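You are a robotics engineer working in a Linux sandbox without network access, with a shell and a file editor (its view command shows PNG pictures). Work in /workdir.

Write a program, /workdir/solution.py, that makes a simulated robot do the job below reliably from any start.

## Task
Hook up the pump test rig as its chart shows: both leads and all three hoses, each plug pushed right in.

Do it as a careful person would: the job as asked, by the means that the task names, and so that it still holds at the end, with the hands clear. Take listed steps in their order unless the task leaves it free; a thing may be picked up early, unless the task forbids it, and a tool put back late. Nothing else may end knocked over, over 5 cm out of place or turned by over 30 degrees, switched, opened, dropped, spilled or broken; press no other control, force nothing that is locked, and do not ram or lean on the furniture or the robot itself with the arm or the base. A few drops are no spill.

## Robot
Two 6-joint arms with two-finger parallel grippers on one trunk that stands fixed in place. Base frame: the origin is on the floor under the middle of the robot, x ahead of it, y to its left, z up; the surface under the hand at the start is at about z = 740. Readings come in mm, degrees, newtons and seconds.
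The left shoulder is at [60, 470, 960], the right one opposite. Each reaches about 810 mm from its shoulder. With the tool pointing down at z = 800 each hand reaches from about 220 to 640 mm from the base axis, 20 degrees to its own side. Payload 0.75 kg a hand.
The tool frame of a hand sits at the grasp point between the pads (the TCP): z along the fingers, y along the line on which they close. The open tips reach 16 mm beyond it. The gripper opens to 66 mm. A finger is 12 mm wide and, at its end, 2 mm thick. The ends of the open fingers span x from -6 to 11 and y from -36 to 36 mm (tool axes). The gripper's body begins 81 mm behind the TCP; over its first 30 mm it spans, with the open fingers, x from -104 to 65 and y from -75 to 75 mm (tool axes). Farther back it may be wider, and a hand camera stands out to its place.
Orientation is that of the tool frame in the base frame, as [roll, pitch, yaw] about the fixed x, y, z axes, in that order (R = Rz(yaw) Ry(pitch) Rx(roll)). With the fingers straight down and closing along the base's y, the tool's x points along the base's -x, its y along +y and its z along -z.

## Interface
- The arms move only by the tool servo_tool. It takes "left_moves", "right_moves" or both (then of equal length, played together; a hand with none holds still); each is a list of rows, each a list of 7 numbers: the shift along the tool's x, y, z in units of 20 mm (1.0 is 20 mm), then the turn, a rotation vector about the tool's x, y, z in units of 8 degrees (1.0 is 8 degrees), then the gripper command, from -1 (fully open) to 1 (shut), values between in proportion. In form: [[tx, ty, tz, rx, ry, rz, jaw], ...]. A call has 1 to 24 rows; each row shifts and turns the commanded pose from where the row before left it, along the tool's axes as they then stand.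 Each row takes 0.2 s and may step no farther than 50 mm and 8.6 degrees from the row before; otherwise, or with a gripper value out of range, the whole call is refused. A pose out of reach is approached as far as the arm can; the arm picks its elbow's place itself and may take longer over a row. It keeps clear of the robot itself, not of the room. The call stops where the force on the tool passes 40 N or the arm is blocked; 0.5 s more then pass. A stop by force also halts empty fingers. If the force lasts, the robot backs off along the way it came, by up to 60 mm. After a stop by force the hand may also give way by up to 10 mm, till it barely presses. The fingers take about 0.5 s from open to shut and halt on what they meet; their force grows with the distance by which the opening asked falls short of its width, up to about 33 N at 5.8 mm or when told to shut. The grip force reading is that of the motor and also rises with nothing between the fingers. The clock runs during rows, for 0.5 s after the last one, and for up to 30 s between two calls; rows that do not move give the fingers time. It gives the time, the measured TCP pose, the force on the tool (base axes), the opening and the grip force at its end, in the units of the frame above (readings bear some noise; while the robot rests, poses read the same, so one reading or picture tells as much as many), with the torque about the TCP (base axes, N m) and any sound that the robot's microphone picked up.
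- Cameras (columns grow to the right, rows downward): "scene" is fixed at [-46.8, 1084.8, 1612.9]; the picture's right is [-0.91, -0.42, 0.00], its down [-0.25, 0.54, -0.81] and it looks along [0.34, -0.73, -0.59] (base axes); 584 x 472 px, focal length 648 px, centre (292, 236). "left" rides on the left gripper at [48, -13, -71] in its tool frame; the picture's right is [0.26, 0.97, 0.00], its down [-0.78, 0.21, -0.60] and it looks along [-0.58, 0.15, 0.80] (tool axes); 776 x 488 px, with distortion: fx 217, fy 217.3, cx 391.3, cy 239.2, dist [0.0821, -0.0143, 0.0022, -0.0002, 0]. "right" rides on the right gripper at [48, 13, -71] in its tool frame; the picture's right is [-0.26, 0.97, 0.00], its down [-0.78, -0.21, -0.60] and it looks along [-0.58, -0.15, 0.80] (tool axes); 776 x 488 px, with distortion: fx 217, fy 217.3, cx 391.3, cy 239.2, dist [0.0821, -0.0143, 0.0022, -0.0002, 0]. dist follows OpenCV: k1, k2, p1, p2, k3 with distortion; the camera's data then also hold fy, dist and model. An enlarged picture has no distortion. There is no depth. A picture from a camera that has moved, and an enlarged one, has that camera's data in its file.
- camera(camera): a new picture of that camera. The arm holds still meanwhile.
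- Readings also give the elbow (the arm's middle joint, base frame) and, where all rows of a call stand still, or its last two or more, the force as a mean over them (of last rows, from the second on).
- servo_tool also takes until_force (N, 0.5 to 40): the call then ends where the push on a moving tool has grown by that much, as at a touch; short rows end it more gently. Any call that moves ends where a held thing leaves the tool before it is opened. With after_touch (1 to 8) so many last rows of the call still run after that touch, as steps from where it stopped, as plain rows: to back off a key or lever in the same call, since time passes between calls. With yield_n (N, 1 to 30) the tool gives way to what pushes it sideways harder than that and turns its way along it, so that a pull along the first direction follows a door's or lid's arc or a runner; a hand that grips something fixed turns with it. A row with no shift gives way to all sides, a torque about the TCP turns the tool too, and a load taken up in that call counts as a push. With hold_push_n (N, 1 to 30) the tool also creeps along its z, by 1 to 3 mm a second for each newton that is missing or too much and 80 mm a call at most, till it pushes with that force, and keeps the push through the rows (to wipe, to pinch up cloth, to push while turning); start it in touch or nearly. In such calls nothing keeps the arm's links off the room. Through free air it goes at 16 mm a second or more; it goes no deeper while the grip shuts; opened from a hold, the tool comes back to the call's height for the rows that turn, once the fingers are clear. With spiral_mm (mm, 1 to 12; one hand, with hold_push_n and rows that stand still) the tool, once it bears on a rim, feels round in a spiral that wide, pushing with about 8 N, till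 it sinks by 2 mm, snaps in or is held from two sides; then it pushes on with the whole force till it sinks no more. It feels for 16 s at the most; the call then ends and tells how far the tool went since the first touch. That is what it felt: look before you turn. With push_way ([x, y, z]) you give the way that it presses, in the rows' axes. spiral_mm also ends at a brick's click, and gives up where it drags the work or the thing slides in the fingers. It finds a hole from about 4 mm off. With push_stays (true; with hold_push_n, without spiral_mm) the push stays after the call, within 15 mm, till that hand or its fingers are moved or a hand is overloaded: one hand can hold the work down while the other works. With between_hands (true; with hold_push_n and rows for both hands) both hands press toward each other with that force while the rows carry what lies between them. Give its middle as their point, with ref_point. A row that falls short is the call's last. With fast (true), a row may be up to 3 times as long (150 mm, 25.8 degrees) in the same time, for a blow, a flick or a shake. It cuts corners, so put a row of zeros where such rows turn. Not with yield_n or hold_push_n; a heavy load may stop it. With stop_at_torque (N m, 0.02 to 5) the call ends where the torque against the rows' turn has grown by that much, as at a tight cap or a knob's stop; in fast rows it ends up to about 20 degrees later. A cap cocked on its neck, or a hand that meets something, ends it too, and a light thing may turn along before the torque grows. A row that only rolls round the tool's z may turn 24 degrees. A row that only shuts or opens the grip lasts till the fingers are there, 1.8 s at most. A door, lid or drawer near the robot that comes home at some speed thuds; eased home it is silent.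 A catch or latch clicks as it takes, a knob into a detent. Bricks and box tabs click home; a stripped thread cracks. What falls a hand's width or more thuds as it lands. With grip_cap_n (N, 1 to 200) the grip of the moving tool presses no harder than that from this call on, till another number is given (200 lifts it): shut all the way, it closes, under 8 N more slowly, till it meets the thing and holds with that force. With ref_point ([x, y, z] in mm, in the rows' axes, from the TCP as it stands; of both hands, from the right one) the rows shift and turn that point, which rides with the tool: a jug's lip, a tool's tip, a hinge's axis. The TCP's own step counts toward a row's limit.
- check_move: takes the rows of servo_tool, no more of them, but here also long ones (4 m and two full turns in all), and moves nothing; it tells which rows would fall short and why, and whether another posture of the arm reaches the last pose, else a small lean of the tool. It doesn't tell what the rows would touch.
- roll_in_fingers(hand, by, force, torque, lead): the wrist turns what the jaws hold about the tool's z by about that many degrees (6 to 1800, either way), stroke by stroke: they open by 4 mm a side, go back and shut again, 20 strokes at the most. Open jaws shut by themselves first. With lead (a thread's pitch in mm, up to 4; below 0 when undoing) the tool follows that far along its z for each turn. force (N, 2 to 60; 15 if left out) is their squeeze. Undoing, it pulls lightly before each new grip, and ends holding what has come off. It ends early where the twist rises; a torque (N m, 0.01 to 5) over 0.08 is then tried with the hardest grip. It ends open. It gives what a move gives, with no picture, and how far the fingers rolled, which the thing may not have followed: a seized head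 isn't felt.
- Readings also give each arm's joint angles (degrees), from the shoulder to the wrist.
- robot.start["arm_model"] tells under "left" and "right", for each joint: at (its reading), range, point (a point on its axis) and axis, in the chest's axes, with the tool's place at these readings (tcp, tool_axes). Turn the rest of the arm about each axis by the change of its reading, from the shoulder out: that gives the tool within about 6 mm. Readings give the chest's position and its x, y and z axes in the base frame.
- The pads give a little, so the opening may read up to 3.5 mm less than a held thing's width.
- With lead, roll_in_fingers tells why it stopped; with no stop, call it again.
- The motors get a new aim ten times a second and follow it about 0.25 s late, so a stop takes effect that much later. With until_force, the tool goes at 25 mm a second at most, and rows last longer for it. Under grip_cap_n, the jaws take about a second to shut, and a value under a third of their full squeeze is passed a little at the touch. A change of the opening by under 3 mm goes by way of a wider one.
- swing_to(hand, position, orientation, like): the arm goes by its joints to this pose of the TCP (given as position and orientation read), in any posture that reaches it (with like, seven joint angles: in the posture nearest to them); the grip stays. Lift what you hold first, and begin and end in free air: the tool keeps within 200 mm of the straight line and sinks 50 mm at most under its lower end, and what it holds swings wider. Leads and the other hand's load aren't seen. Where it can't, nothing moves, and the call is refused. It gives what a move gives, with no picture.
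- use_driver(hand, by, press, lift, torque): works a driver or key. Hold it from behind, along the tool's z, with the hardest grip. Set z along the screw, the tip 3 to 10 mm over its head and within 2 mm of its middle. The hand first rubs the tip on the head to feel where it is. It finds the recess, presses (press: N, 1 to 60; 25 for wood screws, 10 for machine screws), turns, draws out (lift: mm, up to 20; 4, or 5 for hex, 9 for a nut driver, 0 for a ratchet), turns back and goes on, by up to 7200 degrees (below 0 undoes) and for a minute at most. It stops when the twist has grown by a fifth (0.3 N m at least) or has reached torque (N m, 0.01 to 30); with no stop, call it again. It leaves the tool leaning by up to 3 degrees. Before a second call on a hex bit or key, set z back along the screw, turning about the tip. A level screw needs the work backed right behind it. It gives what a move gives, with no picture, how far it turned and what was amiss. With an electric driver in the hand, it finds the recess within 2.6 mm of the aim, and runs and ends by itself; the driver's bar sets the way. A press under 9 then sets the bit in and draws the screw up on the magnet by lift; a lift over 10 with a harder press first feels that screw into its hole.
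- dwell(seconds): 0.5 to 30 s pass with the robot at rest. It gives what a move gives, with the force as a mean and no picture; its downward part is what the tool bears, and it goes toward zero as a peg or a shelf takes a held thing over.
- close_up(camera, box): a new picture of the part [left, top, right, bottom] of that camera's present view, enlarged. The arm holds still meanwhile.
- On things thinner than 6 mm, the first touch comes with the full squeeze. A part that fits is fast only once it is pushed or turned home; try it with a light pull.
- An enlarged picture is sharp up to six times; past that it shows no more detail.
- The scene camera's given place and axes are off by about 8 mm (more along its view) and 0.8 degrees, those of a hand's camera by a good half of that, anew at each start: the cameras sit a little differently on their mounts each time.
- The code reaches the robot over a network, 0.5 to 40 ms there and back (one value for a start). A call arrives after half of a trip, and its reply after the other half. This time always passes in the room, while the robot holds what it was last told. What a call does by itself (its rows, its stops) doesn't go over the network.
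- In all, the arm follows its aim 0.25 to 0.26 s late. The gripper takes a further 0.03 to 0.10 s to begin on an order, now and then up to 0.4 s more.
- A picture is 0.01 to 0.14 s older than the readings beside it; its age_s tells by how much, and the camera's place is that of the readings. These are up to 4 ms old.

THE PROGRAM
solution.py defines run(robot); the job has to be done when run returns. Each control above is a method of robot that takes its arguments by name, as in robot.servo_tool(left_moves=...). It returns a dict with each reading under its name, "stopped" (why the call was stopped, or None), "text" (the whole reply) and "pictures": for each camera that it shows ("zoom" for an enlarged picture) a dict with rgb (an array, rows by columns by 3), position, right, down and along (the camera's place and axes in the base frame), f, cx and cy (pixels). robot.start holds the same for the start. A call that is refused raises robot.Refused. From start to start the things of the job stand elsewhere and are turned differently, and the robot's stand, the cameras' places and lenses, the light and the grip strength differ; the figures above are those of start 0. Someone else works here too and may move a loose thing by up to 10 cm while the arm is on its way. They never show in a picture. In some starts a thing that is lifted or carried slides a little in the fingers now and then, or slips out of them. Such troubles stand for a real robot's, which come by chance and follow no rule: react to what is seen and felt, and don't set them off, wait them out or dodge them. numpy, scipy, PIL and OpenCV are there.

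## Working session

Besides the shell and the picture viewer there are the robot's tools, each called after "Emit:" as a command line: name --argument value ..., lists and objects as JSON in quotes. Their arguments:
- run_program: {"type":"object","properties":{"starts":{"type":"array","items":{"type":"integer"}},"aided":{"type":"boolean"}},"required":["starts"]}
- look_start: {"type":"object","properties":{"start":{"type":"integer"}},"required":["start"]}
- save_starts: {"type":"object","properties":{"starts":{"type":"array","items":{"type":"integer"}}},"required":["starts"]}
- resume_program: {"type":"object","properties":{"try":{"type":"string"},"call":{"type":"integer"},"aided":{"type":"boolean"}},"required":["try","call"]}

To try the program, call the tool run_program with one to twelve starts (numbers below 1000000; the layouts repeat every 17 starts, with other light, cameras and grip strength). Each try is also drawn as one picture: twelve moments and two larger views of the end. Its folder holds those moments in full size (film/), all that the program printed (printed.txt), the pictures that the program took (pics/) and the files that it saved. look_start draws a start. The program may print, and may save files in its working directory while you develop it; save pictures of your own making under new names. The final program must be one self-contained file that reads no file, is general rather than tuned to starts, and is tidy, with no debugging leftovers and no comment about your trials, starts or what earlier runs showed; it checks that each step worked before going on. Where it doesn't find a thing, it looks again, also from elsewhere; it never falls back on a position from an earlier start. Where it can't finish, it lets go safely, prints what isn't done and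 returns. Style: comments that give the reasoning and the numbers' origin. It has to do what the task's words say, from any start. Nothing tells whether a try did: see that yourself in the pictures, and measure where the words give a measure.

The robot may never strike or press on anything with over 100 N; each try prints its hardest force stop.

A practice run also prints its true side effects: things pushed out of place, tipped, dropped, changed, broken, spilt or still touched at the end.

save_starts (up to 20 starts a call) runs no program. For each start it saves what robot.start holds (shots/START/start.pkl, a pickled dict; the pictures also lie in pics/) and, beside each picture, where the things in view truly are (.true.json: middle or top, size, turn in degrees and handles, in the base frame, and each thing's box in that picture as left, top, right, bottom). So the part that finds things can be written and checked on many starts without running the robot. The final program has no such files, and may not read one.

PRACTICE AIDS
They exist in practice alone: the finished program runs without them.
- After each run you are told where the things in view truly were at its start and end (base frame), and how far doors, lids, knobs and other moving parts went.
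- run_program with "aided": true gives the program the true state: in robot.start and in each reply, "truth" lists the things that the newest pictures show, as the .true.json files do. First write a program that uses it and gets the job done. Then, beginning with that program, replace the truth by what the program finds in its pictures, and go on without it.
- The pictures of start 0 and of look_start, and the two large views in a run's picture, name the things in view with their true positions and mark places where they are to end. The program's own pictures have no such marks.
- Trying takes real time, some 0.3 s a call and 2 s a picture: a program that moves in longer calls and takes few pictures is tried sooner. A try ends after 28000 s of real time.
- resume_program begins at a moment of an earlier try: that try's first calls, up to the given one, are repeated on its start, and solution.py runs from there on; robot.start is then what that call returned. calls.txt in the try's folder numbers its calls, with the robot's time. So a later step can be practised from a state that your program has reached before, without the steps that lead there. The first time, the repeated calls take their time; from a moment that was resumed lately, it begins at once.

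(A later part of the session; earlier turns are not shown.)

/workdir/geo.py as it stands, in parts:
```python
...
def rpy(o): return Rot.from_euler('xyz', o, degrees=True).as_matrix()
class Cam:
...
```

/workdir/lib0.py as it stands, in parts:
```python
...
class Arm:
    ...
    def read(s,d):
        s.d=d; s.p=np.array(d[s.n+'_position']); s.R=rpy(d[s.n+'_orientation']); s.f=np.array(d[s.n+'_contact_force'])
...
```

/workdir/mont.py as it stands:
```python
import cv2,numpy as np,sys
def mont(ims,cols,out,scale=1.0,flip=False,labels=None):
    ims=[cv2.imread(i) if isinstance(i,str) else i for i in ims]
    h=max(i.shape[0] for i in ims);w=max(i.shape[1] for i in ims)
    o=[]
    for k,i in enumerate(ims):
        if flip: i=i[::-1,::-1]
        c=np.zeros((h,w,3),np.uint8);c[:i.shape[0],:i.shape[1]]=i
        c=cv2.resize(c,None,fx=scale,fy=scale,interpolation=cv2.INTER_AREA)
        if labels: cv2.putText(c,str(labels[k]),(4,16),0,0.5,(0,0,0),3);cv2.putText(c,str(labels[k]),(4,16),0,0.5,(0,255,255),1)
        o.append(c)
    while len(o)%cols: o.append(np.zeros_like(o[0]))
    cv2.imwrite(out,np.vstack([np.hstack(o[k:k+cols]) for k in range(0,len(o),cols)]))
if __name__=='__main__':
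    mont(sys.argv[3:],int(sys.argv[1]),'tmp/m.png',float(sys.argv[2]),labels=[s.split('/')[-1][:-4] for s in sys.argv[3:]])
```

View /workdir/tmp/m.png

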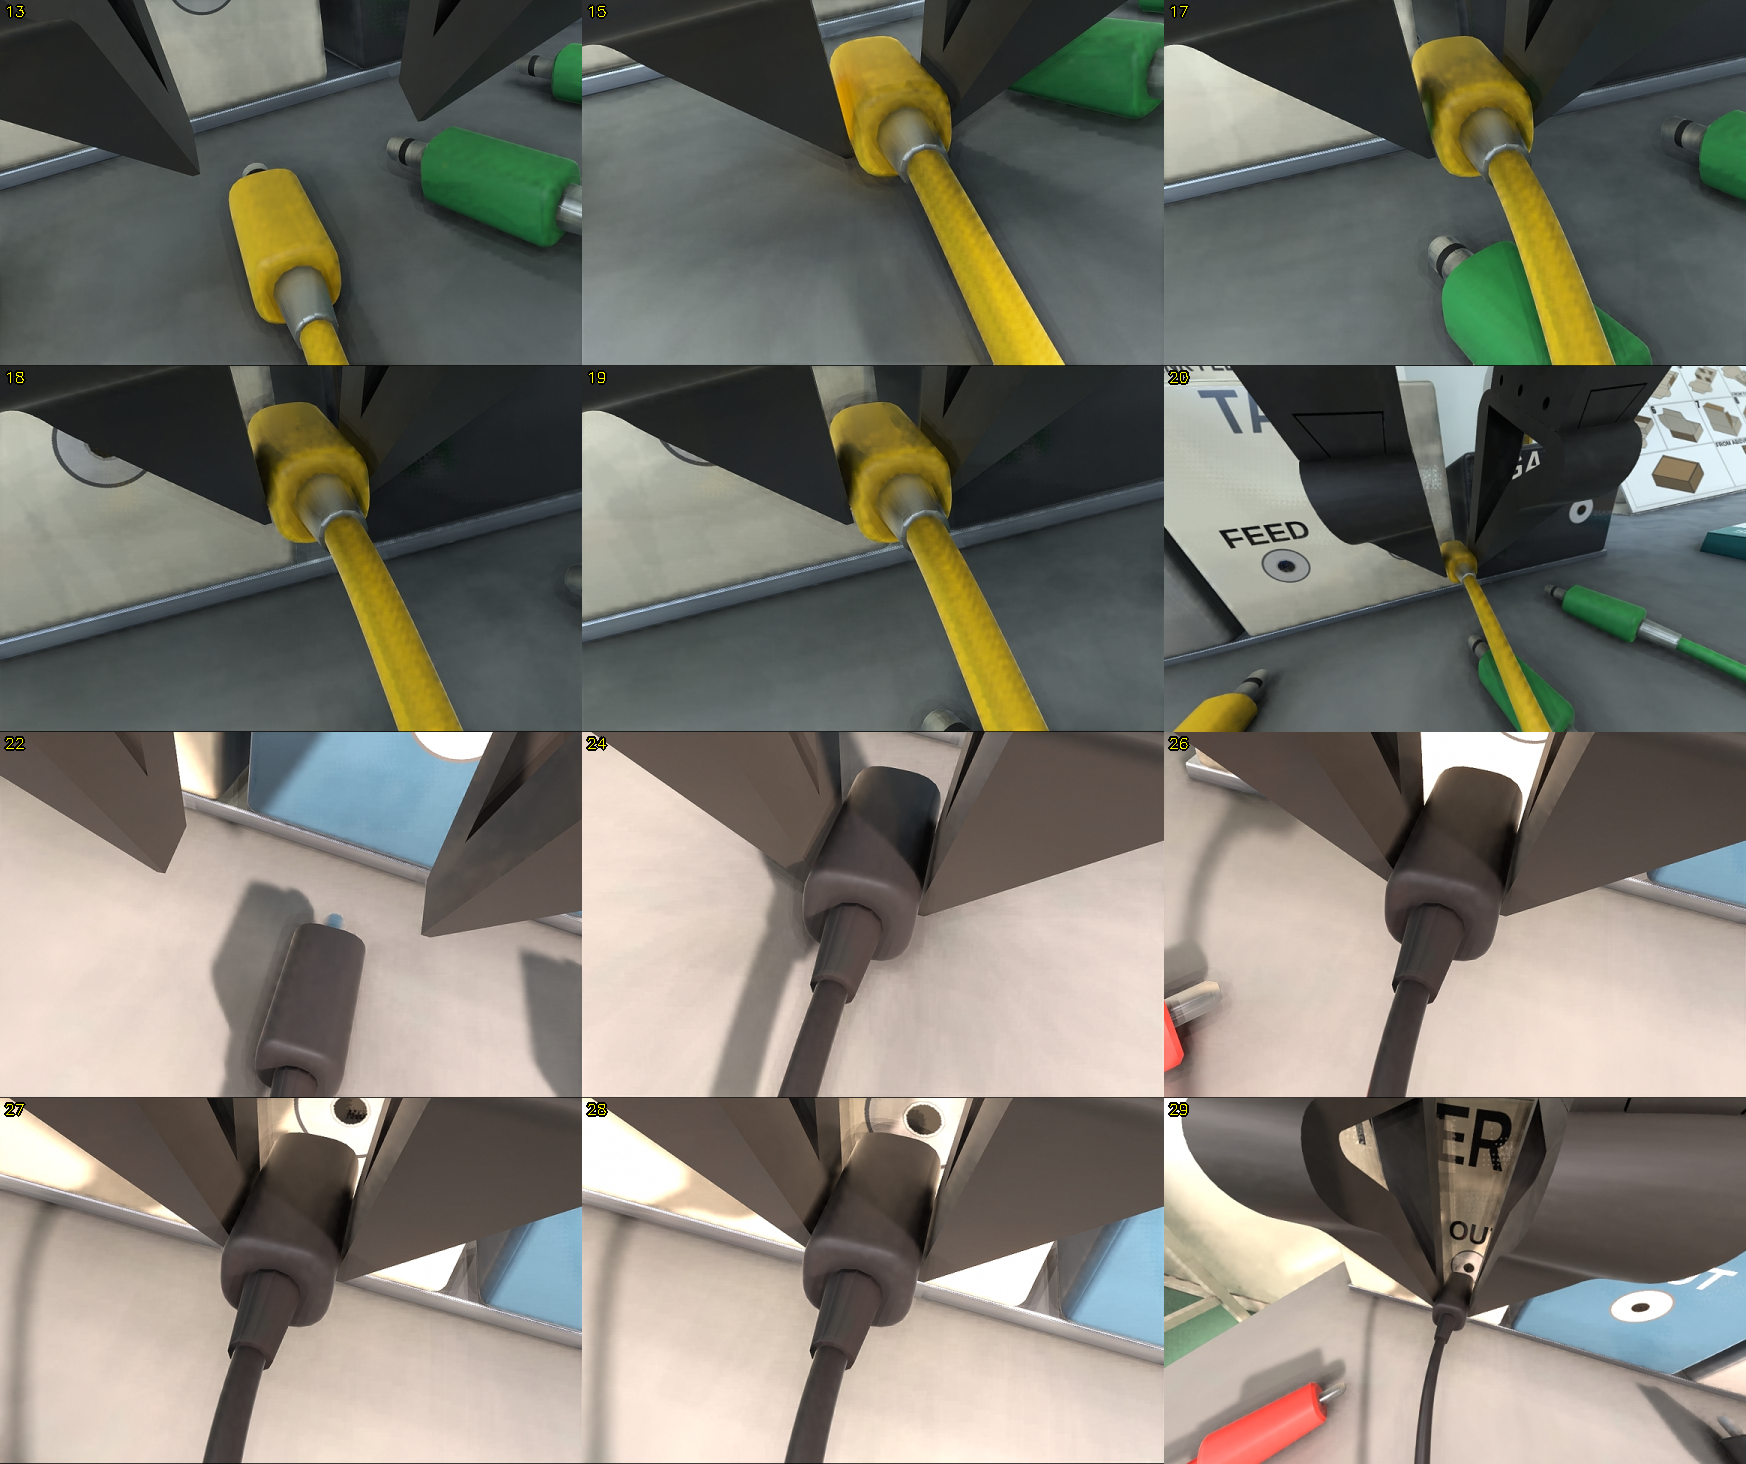

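```bash
cd /workdir; python3 -c "
from geo import *
log=pickle.load(open('runs/005_start0/log.pkl','rb'))
idx=[0,1,4,5,8,9]
ims=[]
for i in idx:
    im=(255*(log[i]['pic']['rgb'][...,::-1]/255.)**0.7).astype(np.uint8).copy()
    for x in range(0,776,50):
        for y in range(0,488,50): cv2.circle(im,(x,y),2 if (x%100==0 and y%100==0) else 1,(0,0,255),-1)
    ims.append(im); print(i,log[i]['read']['left_grip_width'],{k:v for k,v in log[i]['pic'].items() if k in('f','cx','cy')})
mont(ims,2,'tmp/m.png',1,False,idx)
for l in log[:4]:
    c=Cam(l['pic']); h=l['hand']; R=rpy(l['read'][h+'_orientation']); print(h,R.T@(c.p-l['read'][h+'_position']),(R.T@c.R).round(4).tolist())
"
```

```text
0 66.4 {'f': 217.0, 'cx': 391.3, 'cy': 239.2}
1 66.4 {'f': 538.1, 'cx': 390.6, 'cy': 242.4}
4 43.1 {'f': 217.0, 'cx': 391.3, 'cy': 239.2}
5 43.1 {'f': 538.1, 'cx': 390.6, 'cy': 242.4}
8 16.9 {'f': 217.0, 'cx': 391.3, 'cy': 239.2}
9 16.9 {'f': 538.1, 'cx': 390.6, 'cy': 242.4}
left [ 48.66 -14.15 -71.43] [[0.2568, -0.7756, -0.5766], [0.9665, 0.2055, 0.154], [-0.0009, -0.5968, 0.8024]]
left [ 48.66 -14.15 -71.43] [[0.2568, -0.7757, -0.5765], [0.9665, 0.2055, 0.154], [-0.0009, -0.5967, 0.8024]]
right [ 48.28  12.06 -69.79] [[-0.2543, -0.7764, -0.5767], [0.9671, -0.2047, -0.1508], [-0.0009, -0.5961, 0.8029]]
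right [ 48.28  12.06 -69.79] [[-0.2543, -0.7764, -0.5767], [0.9671, -0.2047, -0.1508], [-0.0009, -0.5961, 0.8029]]
```

View /workdir/tmp/m.png

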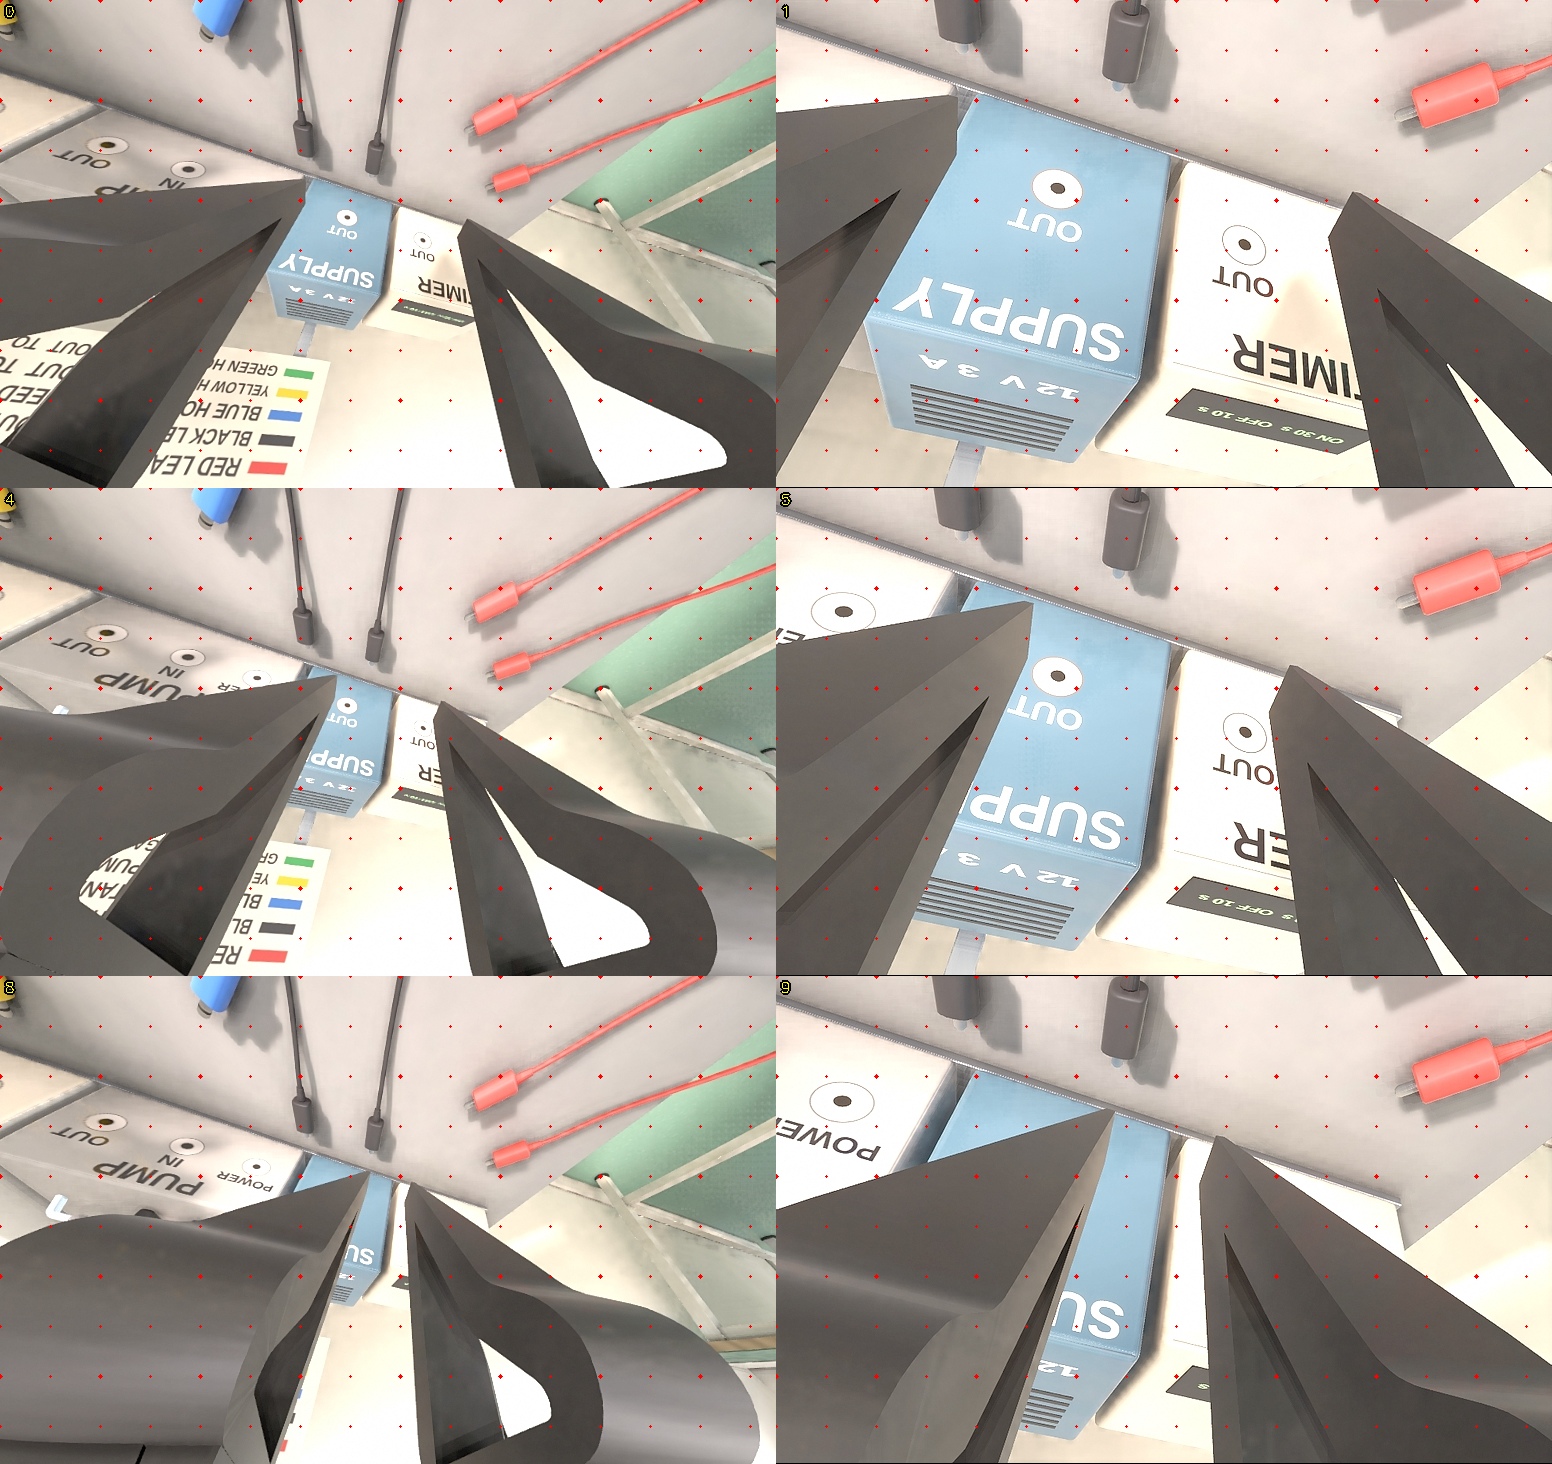

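```bash
cd /workdir; mkdir -p src; cat > src/a_geometry.py <<'EOF'
# ------------------------------------------------------------------------------- geometry

def rot(vector):
    """Rotation matrix of a rotation vector in degrees."""
    return cv2.Rodrigues(np.radians(np.asarray(vector, float)))[0]


def rotvec(matrix):
    return Rotation.from_matrix(matrix).as_rotvec(degrees=True)


def rx(angle):
    return rot([angle, 0, 0])


def ry(angle):
    return rot([0, angle, 0])


def rz(angle):
    return rot([0, 0, angle])


def frame(axes=np.eye(3), origin=(0, 0, 0)):
    pose = np.eye(4)
    pose[:3, :3], pose[:3, 3] = axes, origin
    return pose


def shift(x=0.0, y=0.0, z=0.0):
    return frame(origin=(x, y, z))


def nudge(six):
    """The pose of a shift (mm) followed by a rotation vector (degrees)."""
    return frame(rot(six[3:]), six[:3])


def six_of(pose):
    return np.r_[pose[:3, 3], rotvec(pose[:3, :3])]


def inv(pose):
    return frame(pose[:3, :3].T, -pose[:3, :3].T @ pose[:3, 3])


def apply(pose, points):
    return np.asarray(points, float) @ pose[:3, :3].T + pose[:3, 3]


def unit(vectors):
    return vectors / (np.linalg.norm(vectors, axis=-1, keepdims=True) + 1e-12)


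def heading(pose):
    return np.degrees(np.arctan2(pose[1, 0], pose[0, 0]))


def slopes(function, x, step=0.01):
    """A function's value at x and its Jacobian there."""
    value = function(x)
    return value, np.stack([(function(x + e) - value) / step for e in np.eye(len(x)) * step], -1)


class View:
    """One picture with its lens. 'given' is the camera's pose as the robot reads it."""

    def __init__(self, picture):
        self.rgb = picture["rgb"].astype(np.float32)
        self.grey = self.rgb.mean(2)
        self.size = np.array(self.grey.shape[::-1])
        self.focal = np.array([picture["f"], picture.get("fy", picture["f"])])
        self.centre = np.array([picture["cx"], picture["cy"]])
        self.dist = np.array(picture.get("dist", np.zeros(5)), float)
        axes = np.stack([picture["right"], picture["down"], picture["along"]], 1)
        self.given = frame(Rotation.from_matrix(axes).as_matrix(), picture["position"])

    def pixels(self, points):
        """Where points, given in the camera's axes, appear."""
        depth = np.maximum(points[..., 2], 1.0)
        x, y = points[..., 0] / depth, points[..., 1] / depth
        r2 = np.minimum(x * x + y * y, 5.0)  # the lens polynomial folds back beyond this
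        k1, k2, p1, p2, k3 = self.dist
        gain = 1 + r2 * (k1 + r2 * (k2 + r2 * k3))
        return self.centre + self.focal * np.stack(
            [x * gain + 2 * p1 * x * y + p2 * (r2 + 2 * x * x),
             y * gain + 2 * p2 * x * y + p1 * (r2 + 2 * y * y)], -1)

    def rays(self, pixels):
        """Unit directions, in the camera's axes, along which pixels look."""
        pixels = np.asarray(pixels, float)
        rays = np.ones(pixels.shape[:-1] + (3,))
        rays[..., :2] = (pixels - self.centre) / self.focal
        for _ in range(15):
            rays[..., :2] += 0.8 * (pixels - self.pixels(rays)) / self.focal
        return unit(rays)

    def shows(self, pixels, margin=2):
        return np.all((pixels > margin) & (pixels < self.size - 1 - margin), axis=-1)


def sample(image, pixels):
    """Interpolated image values at pixel positions of any shape."""
    grid = np.asarray(pixels, np.float32).reshape(len(pixels), -1, 2)
    values = cv2.remap(image, grid, None, cv2.INTER_LINEAR, borderMode=cv2.BORDER_REPLICATE)
    return values.reshape(np.shape(pixels)[:-1] + image.shape[2:])


def hull_of(pixels):
    return cv2.convexHull(pixels.astype(np.float32), returnPoints=False)[:, 0]


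def outside_by(polygon_points, pixels):
    """How far pixels lie outside the convex hull of other pixels (below 0: inside)."""
    corners = polygon_points[hull_of(polygon_points)]
    normals = unit(np.roll(corners, -1, 0) - corners)[:, ::-1] * [1, -1]
    return (pixels @ normals.T - (corners * normals).sum(1)).max(-1)


def outline(view, pose, solid, count):
    """Points evenly spread round a convex solid's silhouette, with their outward normals."""
    pixels = view.pixels(apply(pose, solid))
    first = hull_of(pixels)
    second = np.roll(first, -1)
    sides = pixels[second] - pixels[first]
    lengths = np.linalg.norm(sides, axis=1)
    ends = np.cumsum(lengths)
    at = (np.arange(count) + 0.5) / count * ends[-1]
    side = np.searchsorted(ends, at)
    share = (1 - (ends[side] - at) / lengths[side])[:, None]
    points = solid[first[side]] * (1 - share) + solid[second[side]] * share
    return points, unit(sides[side])[:, ::-1] * [1, -1]


def find_edges(image, pixels, normals, reach, signed=True):
    """For each point, the offset along its normal to where the image falls most, and the fall."""
    offsets = np.linspace(-1.25 * reach, 1.25 * reach, 41)
    across = np.linspace(-1, 1, 3) * max(1.0, reach / 6)
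    spots = (pixels[:, None, None] + offsets[:, None, None] * normals[:, None, None]
             + across[:, None] * (normals[:, ::-1] * [1, -1])[:, None, None])
    profile = sample(image, spots).mean(2)
    gap = int(np.clip(round(1.0 / (offsets[1] - offsets[0])), 2, 6))
    fall = profile[:, :-2 * gap] - profile[:, 2 * gap:]
    fall = np.maximum(fall, 0) if signed else np.abs(fall)
    offsets = offsets[gap:-gap]
    # The square root lets a fair edge near the expected place beat a strong one far from it.
    best = (np.sqrt(fall) * np.exp(-0.7 * (offsets / reach) ** 2)).argmax(1)
    near = np.abs(np.arange(len(offsets)) - best[:, None]) <= gap + 1
    peak = (fall * near).max(1)
    weight = np.maximum(fall - 0.6 * peak[:, None], 0) * near + 1e-9
    return (weight * offsets).sum(1) / weight.sum(1), peak


def fit_pose(view, image, expected, spread, marks, reaches, start=None, contrast=8.0, signed=True):
    """Moves a model till its edges lie on the picture's.

    expected is the model's likely pose in the camera's axes and spread its uncertainty along
    and about the model's own axes; marks(pose) gives the visible edge points and normals.
    The search narrows through the given reaches (px). Returns the pose, and the share of the
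    points that have a clear edge where the model puts them.
    """
    x = np.zeros(6) if start is None else six_of(inv(expected) @ start)
    stiffness = np.diag(1 / np.square(spread, dtype=float))
    support = 0.0
    for reach in reaches:
        points, normals = marks(expected @ nudge(x))
        pixels = view.pixels(apply(expected @ nudge(x), points))
        seen = view.shows(pixels)
        if seen.sum() < 8:
            return expected @ nudge(x), 0.0
        points, normals, pixels = points[seen], normals[seen], pixels[seen]
        offset, fall = find_edges(image, pixels, normals, reach, signed)
        clear = np.minimum(fall / contrast, 1) ** 2
        _, jacobian = slopes(
            lambda y: (view.pixels(apply(expected @ nudge(y), points)) * normals).sum(1), x)
        move = np.zeros(6)
        for scale in reach * np.array([0.7, 0.5, 0.35, 0.3, 0.3]):
            # Neighbouring points err together, so all of them count as twenty measurements.
            weight = clear / (1 + ((offset - jacobian @ move) / scale) ** 2) ** 2
            weighted = jacobian.T * weight * 20 / len(points) / scale ** 2
            move = np.linalg.solve(weighted @ jacobian + stiffness,
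                                   weighted @ offset - stiffness @ x)
        x = x + move
        support = np.mean(clear * (np.abs(offset - jacobian @ move) < 0.4 * reach))
    return expected @ nudge(x), support


def best_matches(view, image, poses, marks, reach, contrast=8.0, keep=1):
    """Slides the outline of each pose over the picture; returns the poses that fit best."""
    blur = max(1.0, reach / 20)
    smooth = cv2.GaussianBlur(image, (0, 0), blur)
    gradient = np.dstack(np.gradient(smooth)[::-1]) * 2.5 * blur / contrast
    steps = np.arange(-reach, reach + 1, max(1.0, blur))
    slides = np.stack(np.meshgrid(steps, steps), -1).reshape(-1, 2)
    found = []
    for pose in poses:
        points, normals = marks(pose)
        if len(points) < 8:
            continue
        points = apply(pose, points)
        local = sample(gradient, view.pixels(points)[:, None] + slides)
        fall = -(local * normals[:, None]).sum(2)
        size = np.linalg.norm(local, axis=2)
        # Edges count by how well they line up, not by strength, so clutter can't outvote.
        score = (np.maximum(fall, 0) ** 3 / (size ** 3 + 0.5)).mean(0)
        middle = points.mean(0)
        ray = view.rays(view.pixels(middle) + slides[score.argmax()])
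        found.append((score.max(), shift(*(ray * np.linalg.norm(middle) - middle)) @ pose))
    return [pose for _, pose in sorted(found, key=lambda item: -item[0])[:keep]]
EOF
cat > dev.py <<'EOF'
import numpy as np, cv2, pickle, glob, itertools, sys
from scipy.spatial.transform import Rotation
from mont import mont
np.set_printoptions(precision=2, suppress=True, linewidth=200)
def pose_of(read,h): return frame(Rotation.from_euler('xyz',read[h+'_orientation'],degrees=True).as_matrix(),read[h+'_position'])
def draw(view,pose,pts,im=None,col=(0,255,255),gamma=0.7,r=1):
    if im is None: im=(255*(view.rgb[...,::-1]/255.)**gamma).astype(np.uint8).copy()
    for u in view.pixels(apply(pose,pts)):
        if abs(u).max()<3000: cv2.circle(im,(int(u[0]*16),int(u[1]*16)),int(16*r),col,-1,cv2.LINE_AA,4)
    return im
def gn(f,x,it=15,step=0.02):
    x=np.array(x,float); lam=1e-3; r=f(x)
    for _ in range(it):
        r,J=slopes(f,x,step); H=J.T@J
        for _ in range(8):
            d=-np.linalg.solve(H+lam*np.diag(np.diag(H)+1e-6),J.T@r); r2=f(x+d)
            if r2@r2<r@r: x=x+d; lam/=4; break
            lam*=5
    return x
def rob(r,s): return np.sign(r)*s*np.sqrt(np.log1p((r/s)**2))
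EOF
cat > fm.py <<'EOF'
exec(open('dev.py').read()); exec(open('src/a_geometry.py').read())
log=pickle.load(open('runs/005_start0/log.pkl','rb'))
ZB=-10
def finger(s,side,w):
    xa,xb,yb,t,yi,xb2=s
    P=np.array([[6,0,16],[-6,0,16],[6,t,16],[-6,t,16],[xa,yi,ZB],[xb2,yi,ZB],[xa,yb,ZB],[xb,yb,ZB]],float); P[:,1]=side*(P[:,1]+w/2); return P
def marks_for(v,s,w):
    def m(T):
        P=[];N=[]
        for side in(1,-1):
            p,n=outline(v,T,finger(s,side,w),120); k=p[:,2]>ZB+1; P.append(p[k]);N.append(n[k])
        return np.vstack(P),np.vstack(N)
    return m
s=np.array([-6,16,13,2,0,16.])
items=[]
for i in (1,5,9,3,7,11):
    l=log[i]; v=View(l['pic']); h=l['hand']; items.append([v,h,l['read'][h+'_grip_width'],inv(v.given)@pose_of(l['read'],h)])
T={}
man={'left':[[(177,96),(179,156),(577,192),(552,237)]],}
for rnd in range(4):
    obs=[];ims=[]
    for v,h,w,T0 in items:
        F=-v.grey; m=marks_for(v,s,w)
        if h not in T:
            st=best_matches(v,F,[shift(0,0,d)@T0 for d in(-12,-8,-4,0,4,8,12)],m,70)[0]
            T[h],sup=fit_pose(v,F,T0,[6,6,6,.5,.5,.5],m,[20,12,8,5],st); print(h,sup)
        p,n=m(T[h]); u=v.pixels(apply(T[h],p)); k=v.shows(u); off,fall=find_edges(F,u,n,[20,10,5,4][rnd]); k&=fall>6
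        obs.append(((u+n*off[:,None])[k],np.sign(p[k,1]))); im=draw(v,T[h],p)
        for q in obs[-1][0]: cv2.circle(im,tuple(q.round().astype(int)),1,(0,0,255),-1)
        ims.append(im)
    T0s={h:t for _,h,_,t in items}
    def f(x):
        out=[x[6:9]/6,x[9:12]/.4,x[12:15]/6,x[15:18]/.4]
        for (v,h,w,T0),(e,sd) in zip(items,obs):
            Tt=T0s[h]@nudge(x[6:12] if h=='left' else x[12:18])
            for side in(1,-1): out.append(rob(outside_by(v.pixels(apply(Tt,finger(x[:6],side,w))),e[sd==side]),[5,3,1,1][rnd])/2)
        return np.concatenate(out)
    x=gn(f,np.r_[s,six_of(inv(T0s['left'])@T['left']),six_of(inv(T0s['right'])@T['right'])]); s=x[:6]
    T={'left':T0s['left']@nudge(x[6:12]),'right':T0s['right']@nudge(x[12:18])}
    print(x,np.median(abs(f(x)))*2,inv(T['left'])[:3,3],inv(T['right'])[:3,3])
mont(ims,3,'tmp/m.png',0.75)
EOF
export OMP_NUM_THREADS=1; time python3 fm.py
```

```text
left 0.30271494
right 0.32619423
[-13.44   9.74  15.34   0.     2.91  14.27   3.83  -4.03  -5.68   0.69   0.36   0.5   -4.27  -5.43   5.08  -1.     0.39  -0.55] 1.0825063045747765 [ 45.04 -11.63 -65.24] [ 53.02  19.19 -74.15]
[-14.07  10.39  13.72  -0.08   2.81  13.56   4.87  -4.19  -7.93  -0.18   0.36  -0.31  -3.92  -5.33   4.63  -0.74   0.16  -0.32] 0.6760049215680662 [ 44.14  -9.85 -63.15] [ 52.43  18.53 -74.01]
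[-13.43  10.19  13.68   0.01   2.5   13.4    4.79  -4.11  -7.51   0.02  -0.2   -0.16  -3.9   -5.2    4.45  -0.15   0.21  -0.21] 0.426065560391849 [ 43.56 -10.26 -63.97] [ 52.53  17.54 -73.96]
[-13.42  10.19  13.69  -0.     2.5   13.41   4.79  -4.11  -7.52   0.02  -0.21  -0.16  -3.9   -5.2    4.45  -0.15   0.21  -0.21] 0.41098861144647447 [ 43.56 -10.26 -63.97] [ 52.52  17.55 -73.96]
real	0m8.014s
user	0m7.596s
sys	0m0.418s
```

View /workdir/tmp/m.png

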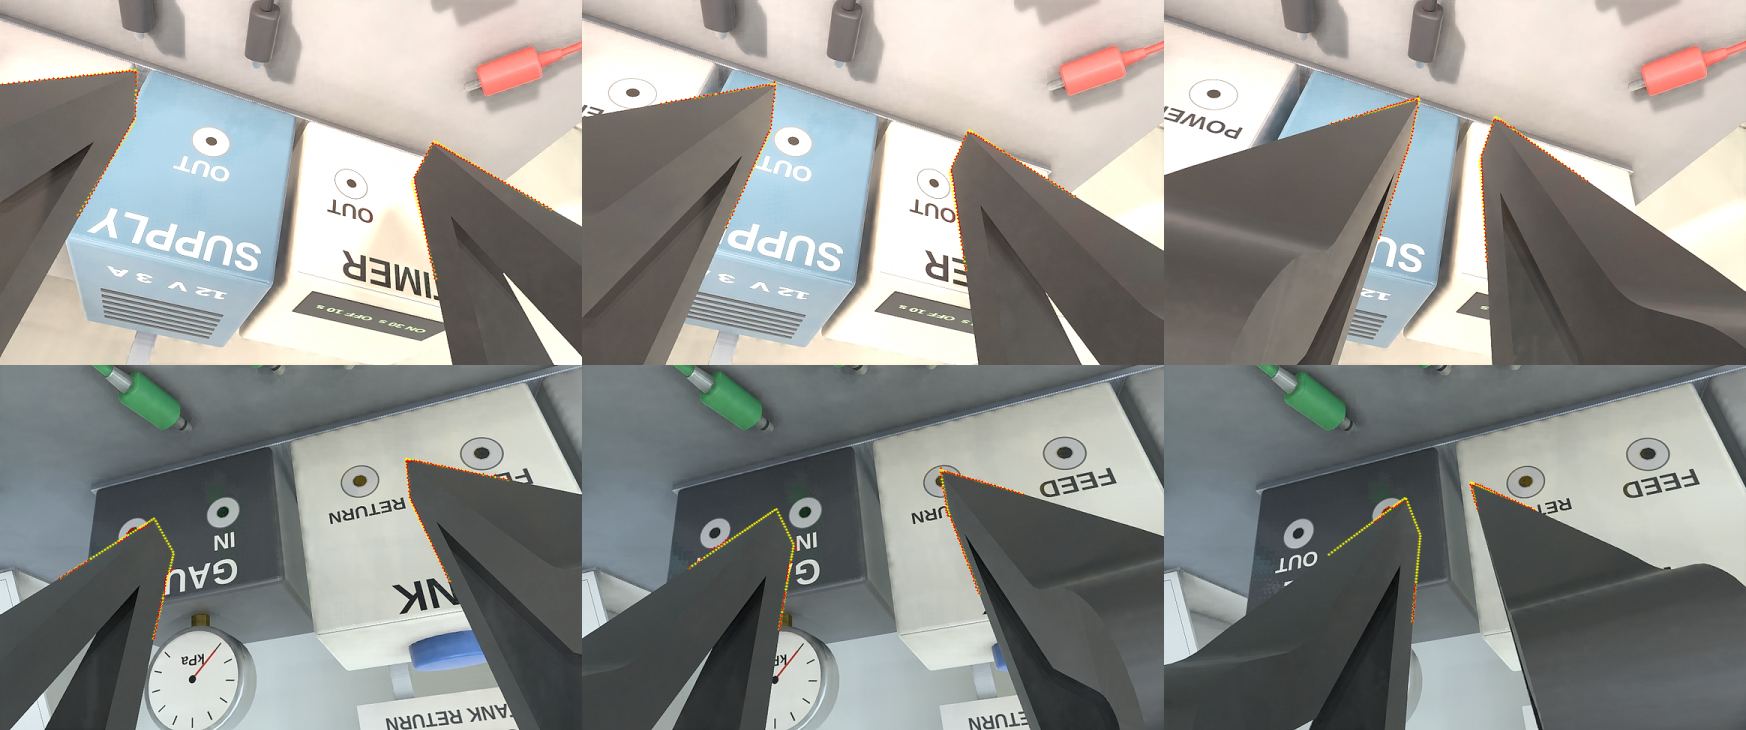

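```bash
cd /workdir; cat >> fm.py <<'EOF'
cr=[]
for (v,h,w,T0) in items[:3]+items[3:4]:
    p,n=marks_for(v,s,w)(T[h])
    for side in(-1,1):
        u=v.pixels(apply(T[h],[0,side*w/2,12])); x0,y0=(u-50).astype(int)
        im=cv2.resize((255*(v.rgb[y0:y0+100,x0:x0+100,::-1]/255)**0.6).astype(np.uint8),None,fx=4,fy=4,interpolation=cv2.INTER_CUBIC)
        for q in v.pixels(apply(T[h],p)): cv2.circle(im,tuple(((q-[x0,y0]+0.5)*4-0.5).round().astype(int)),1,(0,0,255),-1)
        cr.append(im)
mont(cr,4,'tmp/m.png')
EOF
python3 fm.py >/dev/null
cat > pm.py <<'EOF'
exec(open('dev.py').read()); exec(open('src/a_geometry.py').read())
log,fr=pickle.load(open('runs/004_start0/log.pkl','rb'))
def body(w,r,L,fr_,ch,chl):
    out=[]
    a=np.radians(np.linspace(0,90,7))
    for x,ins in [(0,ch),(-chl,0)]+[(-L+fr_-fr_*np.sin(t),fr_*(1-np.cos(t))) for t in np.radians([0,30,60,90])]:
        s=1-ins/(w/2)
        for sy in(1,-1):
            for sz in (1,-1): out.append(np.stack([np.full(7,x),s*sy*(w/2-r+r*np.cos(a)),s*sz*(w/2-r+r*np.sin(a))],1))
    return np.vstack(out)
res={}
for name,idx,P,yaw,w,wt in [('hose',[1,3,5,7,9],[465,-24,748.5],-9,17,[.5,.5,-1]),('lead',[11,13,15,17,19],[411,403,748],-38,16,[1,-.5,-.5])]:
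    vs=[View(log[i]['pic']) for i in idx]; Fs=[v.rgb@np.float32(wt) for v in vs]; s=np.array([5,30,1.5,1,1.]); Ts=[];E=[]
    def mk(v):
        def m(T):
            p,n=outline(v,T,body(w,*s),150); u=v.pixels(apply(T,p))
            th=np.linspace(0,6.28,12); boot=np.vstack([np.stack([np.full(12,x),5.5*np.cos(th),5.5*np.sin(th)],1) for x in(-30,-45)])
            k=outside_by(v.pixels(apply(T,boot)),u)>0; return p[k],n[k]
        return m
    for v,F in zip(vs,Fs):
        T0=inv(v.given)@frame(rz(yaw-(5 if name=='lead' else 0)),P); E.append(T0)
        st=best_matches(v,F,[frame(T0[:3,:3],T0[:3,3]*k) for k in(.8,.85,.9,.95,1,1.05,1.1)],mk(v),130)[0]
        T,sup=fit_pose(v,F,T0,[20,20,20,4,4,4],mk(v),[25,15,10,6],st); Ts.append(T)
    for rnd in range(3):
        obs=[]
        for v,F,T in zip(vs,Fs,Ts):
            p,n=mk(v)(T); u=v.pixels(apply(T,p)); off,fall=find_edges(F,u,n,[8,5,4][rnd]); obs.append((u+n*off[:,None])[fall>8])
        def f(x):
            B=body(w,*x[:5]); out=[(x[:5]-[5,30,1.5,1,1])/2]
            for k,v in enumerate(vs):
                T=E[k]@nudge(x[5+6*k:11+6*k]); out+=[rob(outside_by(v.pixels(apply(T,B)),obs[k]),0.7),x[8+6*k:11+6*k]/3]
            return np.concatenate(out)
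        x=gn(f,np.r_[s,np.ravel([six_of(inv(e)@T) for e,T in zip(E,Ts)])],8); s=x[:5]; Ts=[E[k]@nudge(x[5+6*k:11+6*k]) for k in range(5)]
        print(name,s,np.median(abs(f(x))))
    print(x[5:].reshape(-1,6))
    ims=[]
    for v,T in list(zip(vs,Ts))[2:]:
        d=inv(T)[:3,3]; u=unit(np.array([0,-d[2],d[1]])); j,i=np.meshgrid(np.arange(650),np.arange(260))
        im=sample(v.rgb,v.pixels(apply(T,np.array([-47,0,0])+u*13+j[...,None]*np.array([.1,0,0])-i[...,None]*u/10))).astype(np.uint8)
        for xx in range(-45,20,5): cv2.line(im,((xx+47)*10,130-(8 if xx%10 else 16)),((xx+47)*10,130),(0,0,255),1)
        for yy in (-5,-4,-3,-2,2,3,4,5):
            for xx in (-45,-40,-35,5,10): cv2.circle(im,((xx+47)*10,130+yy*10),1,(0,255,255),-1)
        im2=draw(v,T,mk(v)(T)[0],gamma=1,col=(255,0,0)); q=v.pixels(apply(T,[-15,0,0]))
        ims.append(np.hstack([im[...,::-1],cv2.resize(cv2.getRectSubPix(im2,(400,400),(float(q[0]),float(q[1]))),(260,260),interpolation=cv2.INTER_AREA)]))
    res[name]=ims
mont([i for pair in zip(res['hose'],res['lead']) for i in pair],2,'tmp/m2.png')
EOF
export OMP_NUM_THREADS=1; time python3 pm.py
```

```text
hose [ 5.77 31.13  2.12  2.    1.38] 0.09188905351680716
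hose [ 5.82 31.23  2.09  2.3   1.46] 0.08668206143386817
hose [ 5.83 31.24  2.09  2.33  1.47] 0.08040500433745539
[[ 8.6   0.44 -2.07  1.06 -1.94  0.85]
 [ 6.12  2.96  2.4   1.55 -1.34  1.54]
 [ 9.39  8.18 -3.01 -0.77 -1.66  0.62]
 [ 8.21 11.21 -4.08 -0.77 -1.84  0.19]
 [ 3.65 11.71  2.28  1.44 -1.7   0.1 ]]
lead [ 5.24 30.72  1.92  1.36  1.19] 0.1334383774233581
lead [ 5.24 30.75  1.95  1.39  1.22] 0.12391775777464167
lead [ 5.25 30.75  1.94  1.4   1.22] 0.12082751354679044
[[ 0.77 -4.1   5.51  0.31 -0.66 -0.01]
 [ 3.25 -0.37  3.78  2.52 -0.98  0.24]
 [-2.6   0.35  3.79  2.28 -0.78  0.69]
 [ 5.73  0.19  7.51  0.69 -0.79  0.11]
 [-7.11  2.83 -1.13  2.65  0.13  1.03]]
real	0m9.905s
user	0m9.644s
sys	0m0.448s
```

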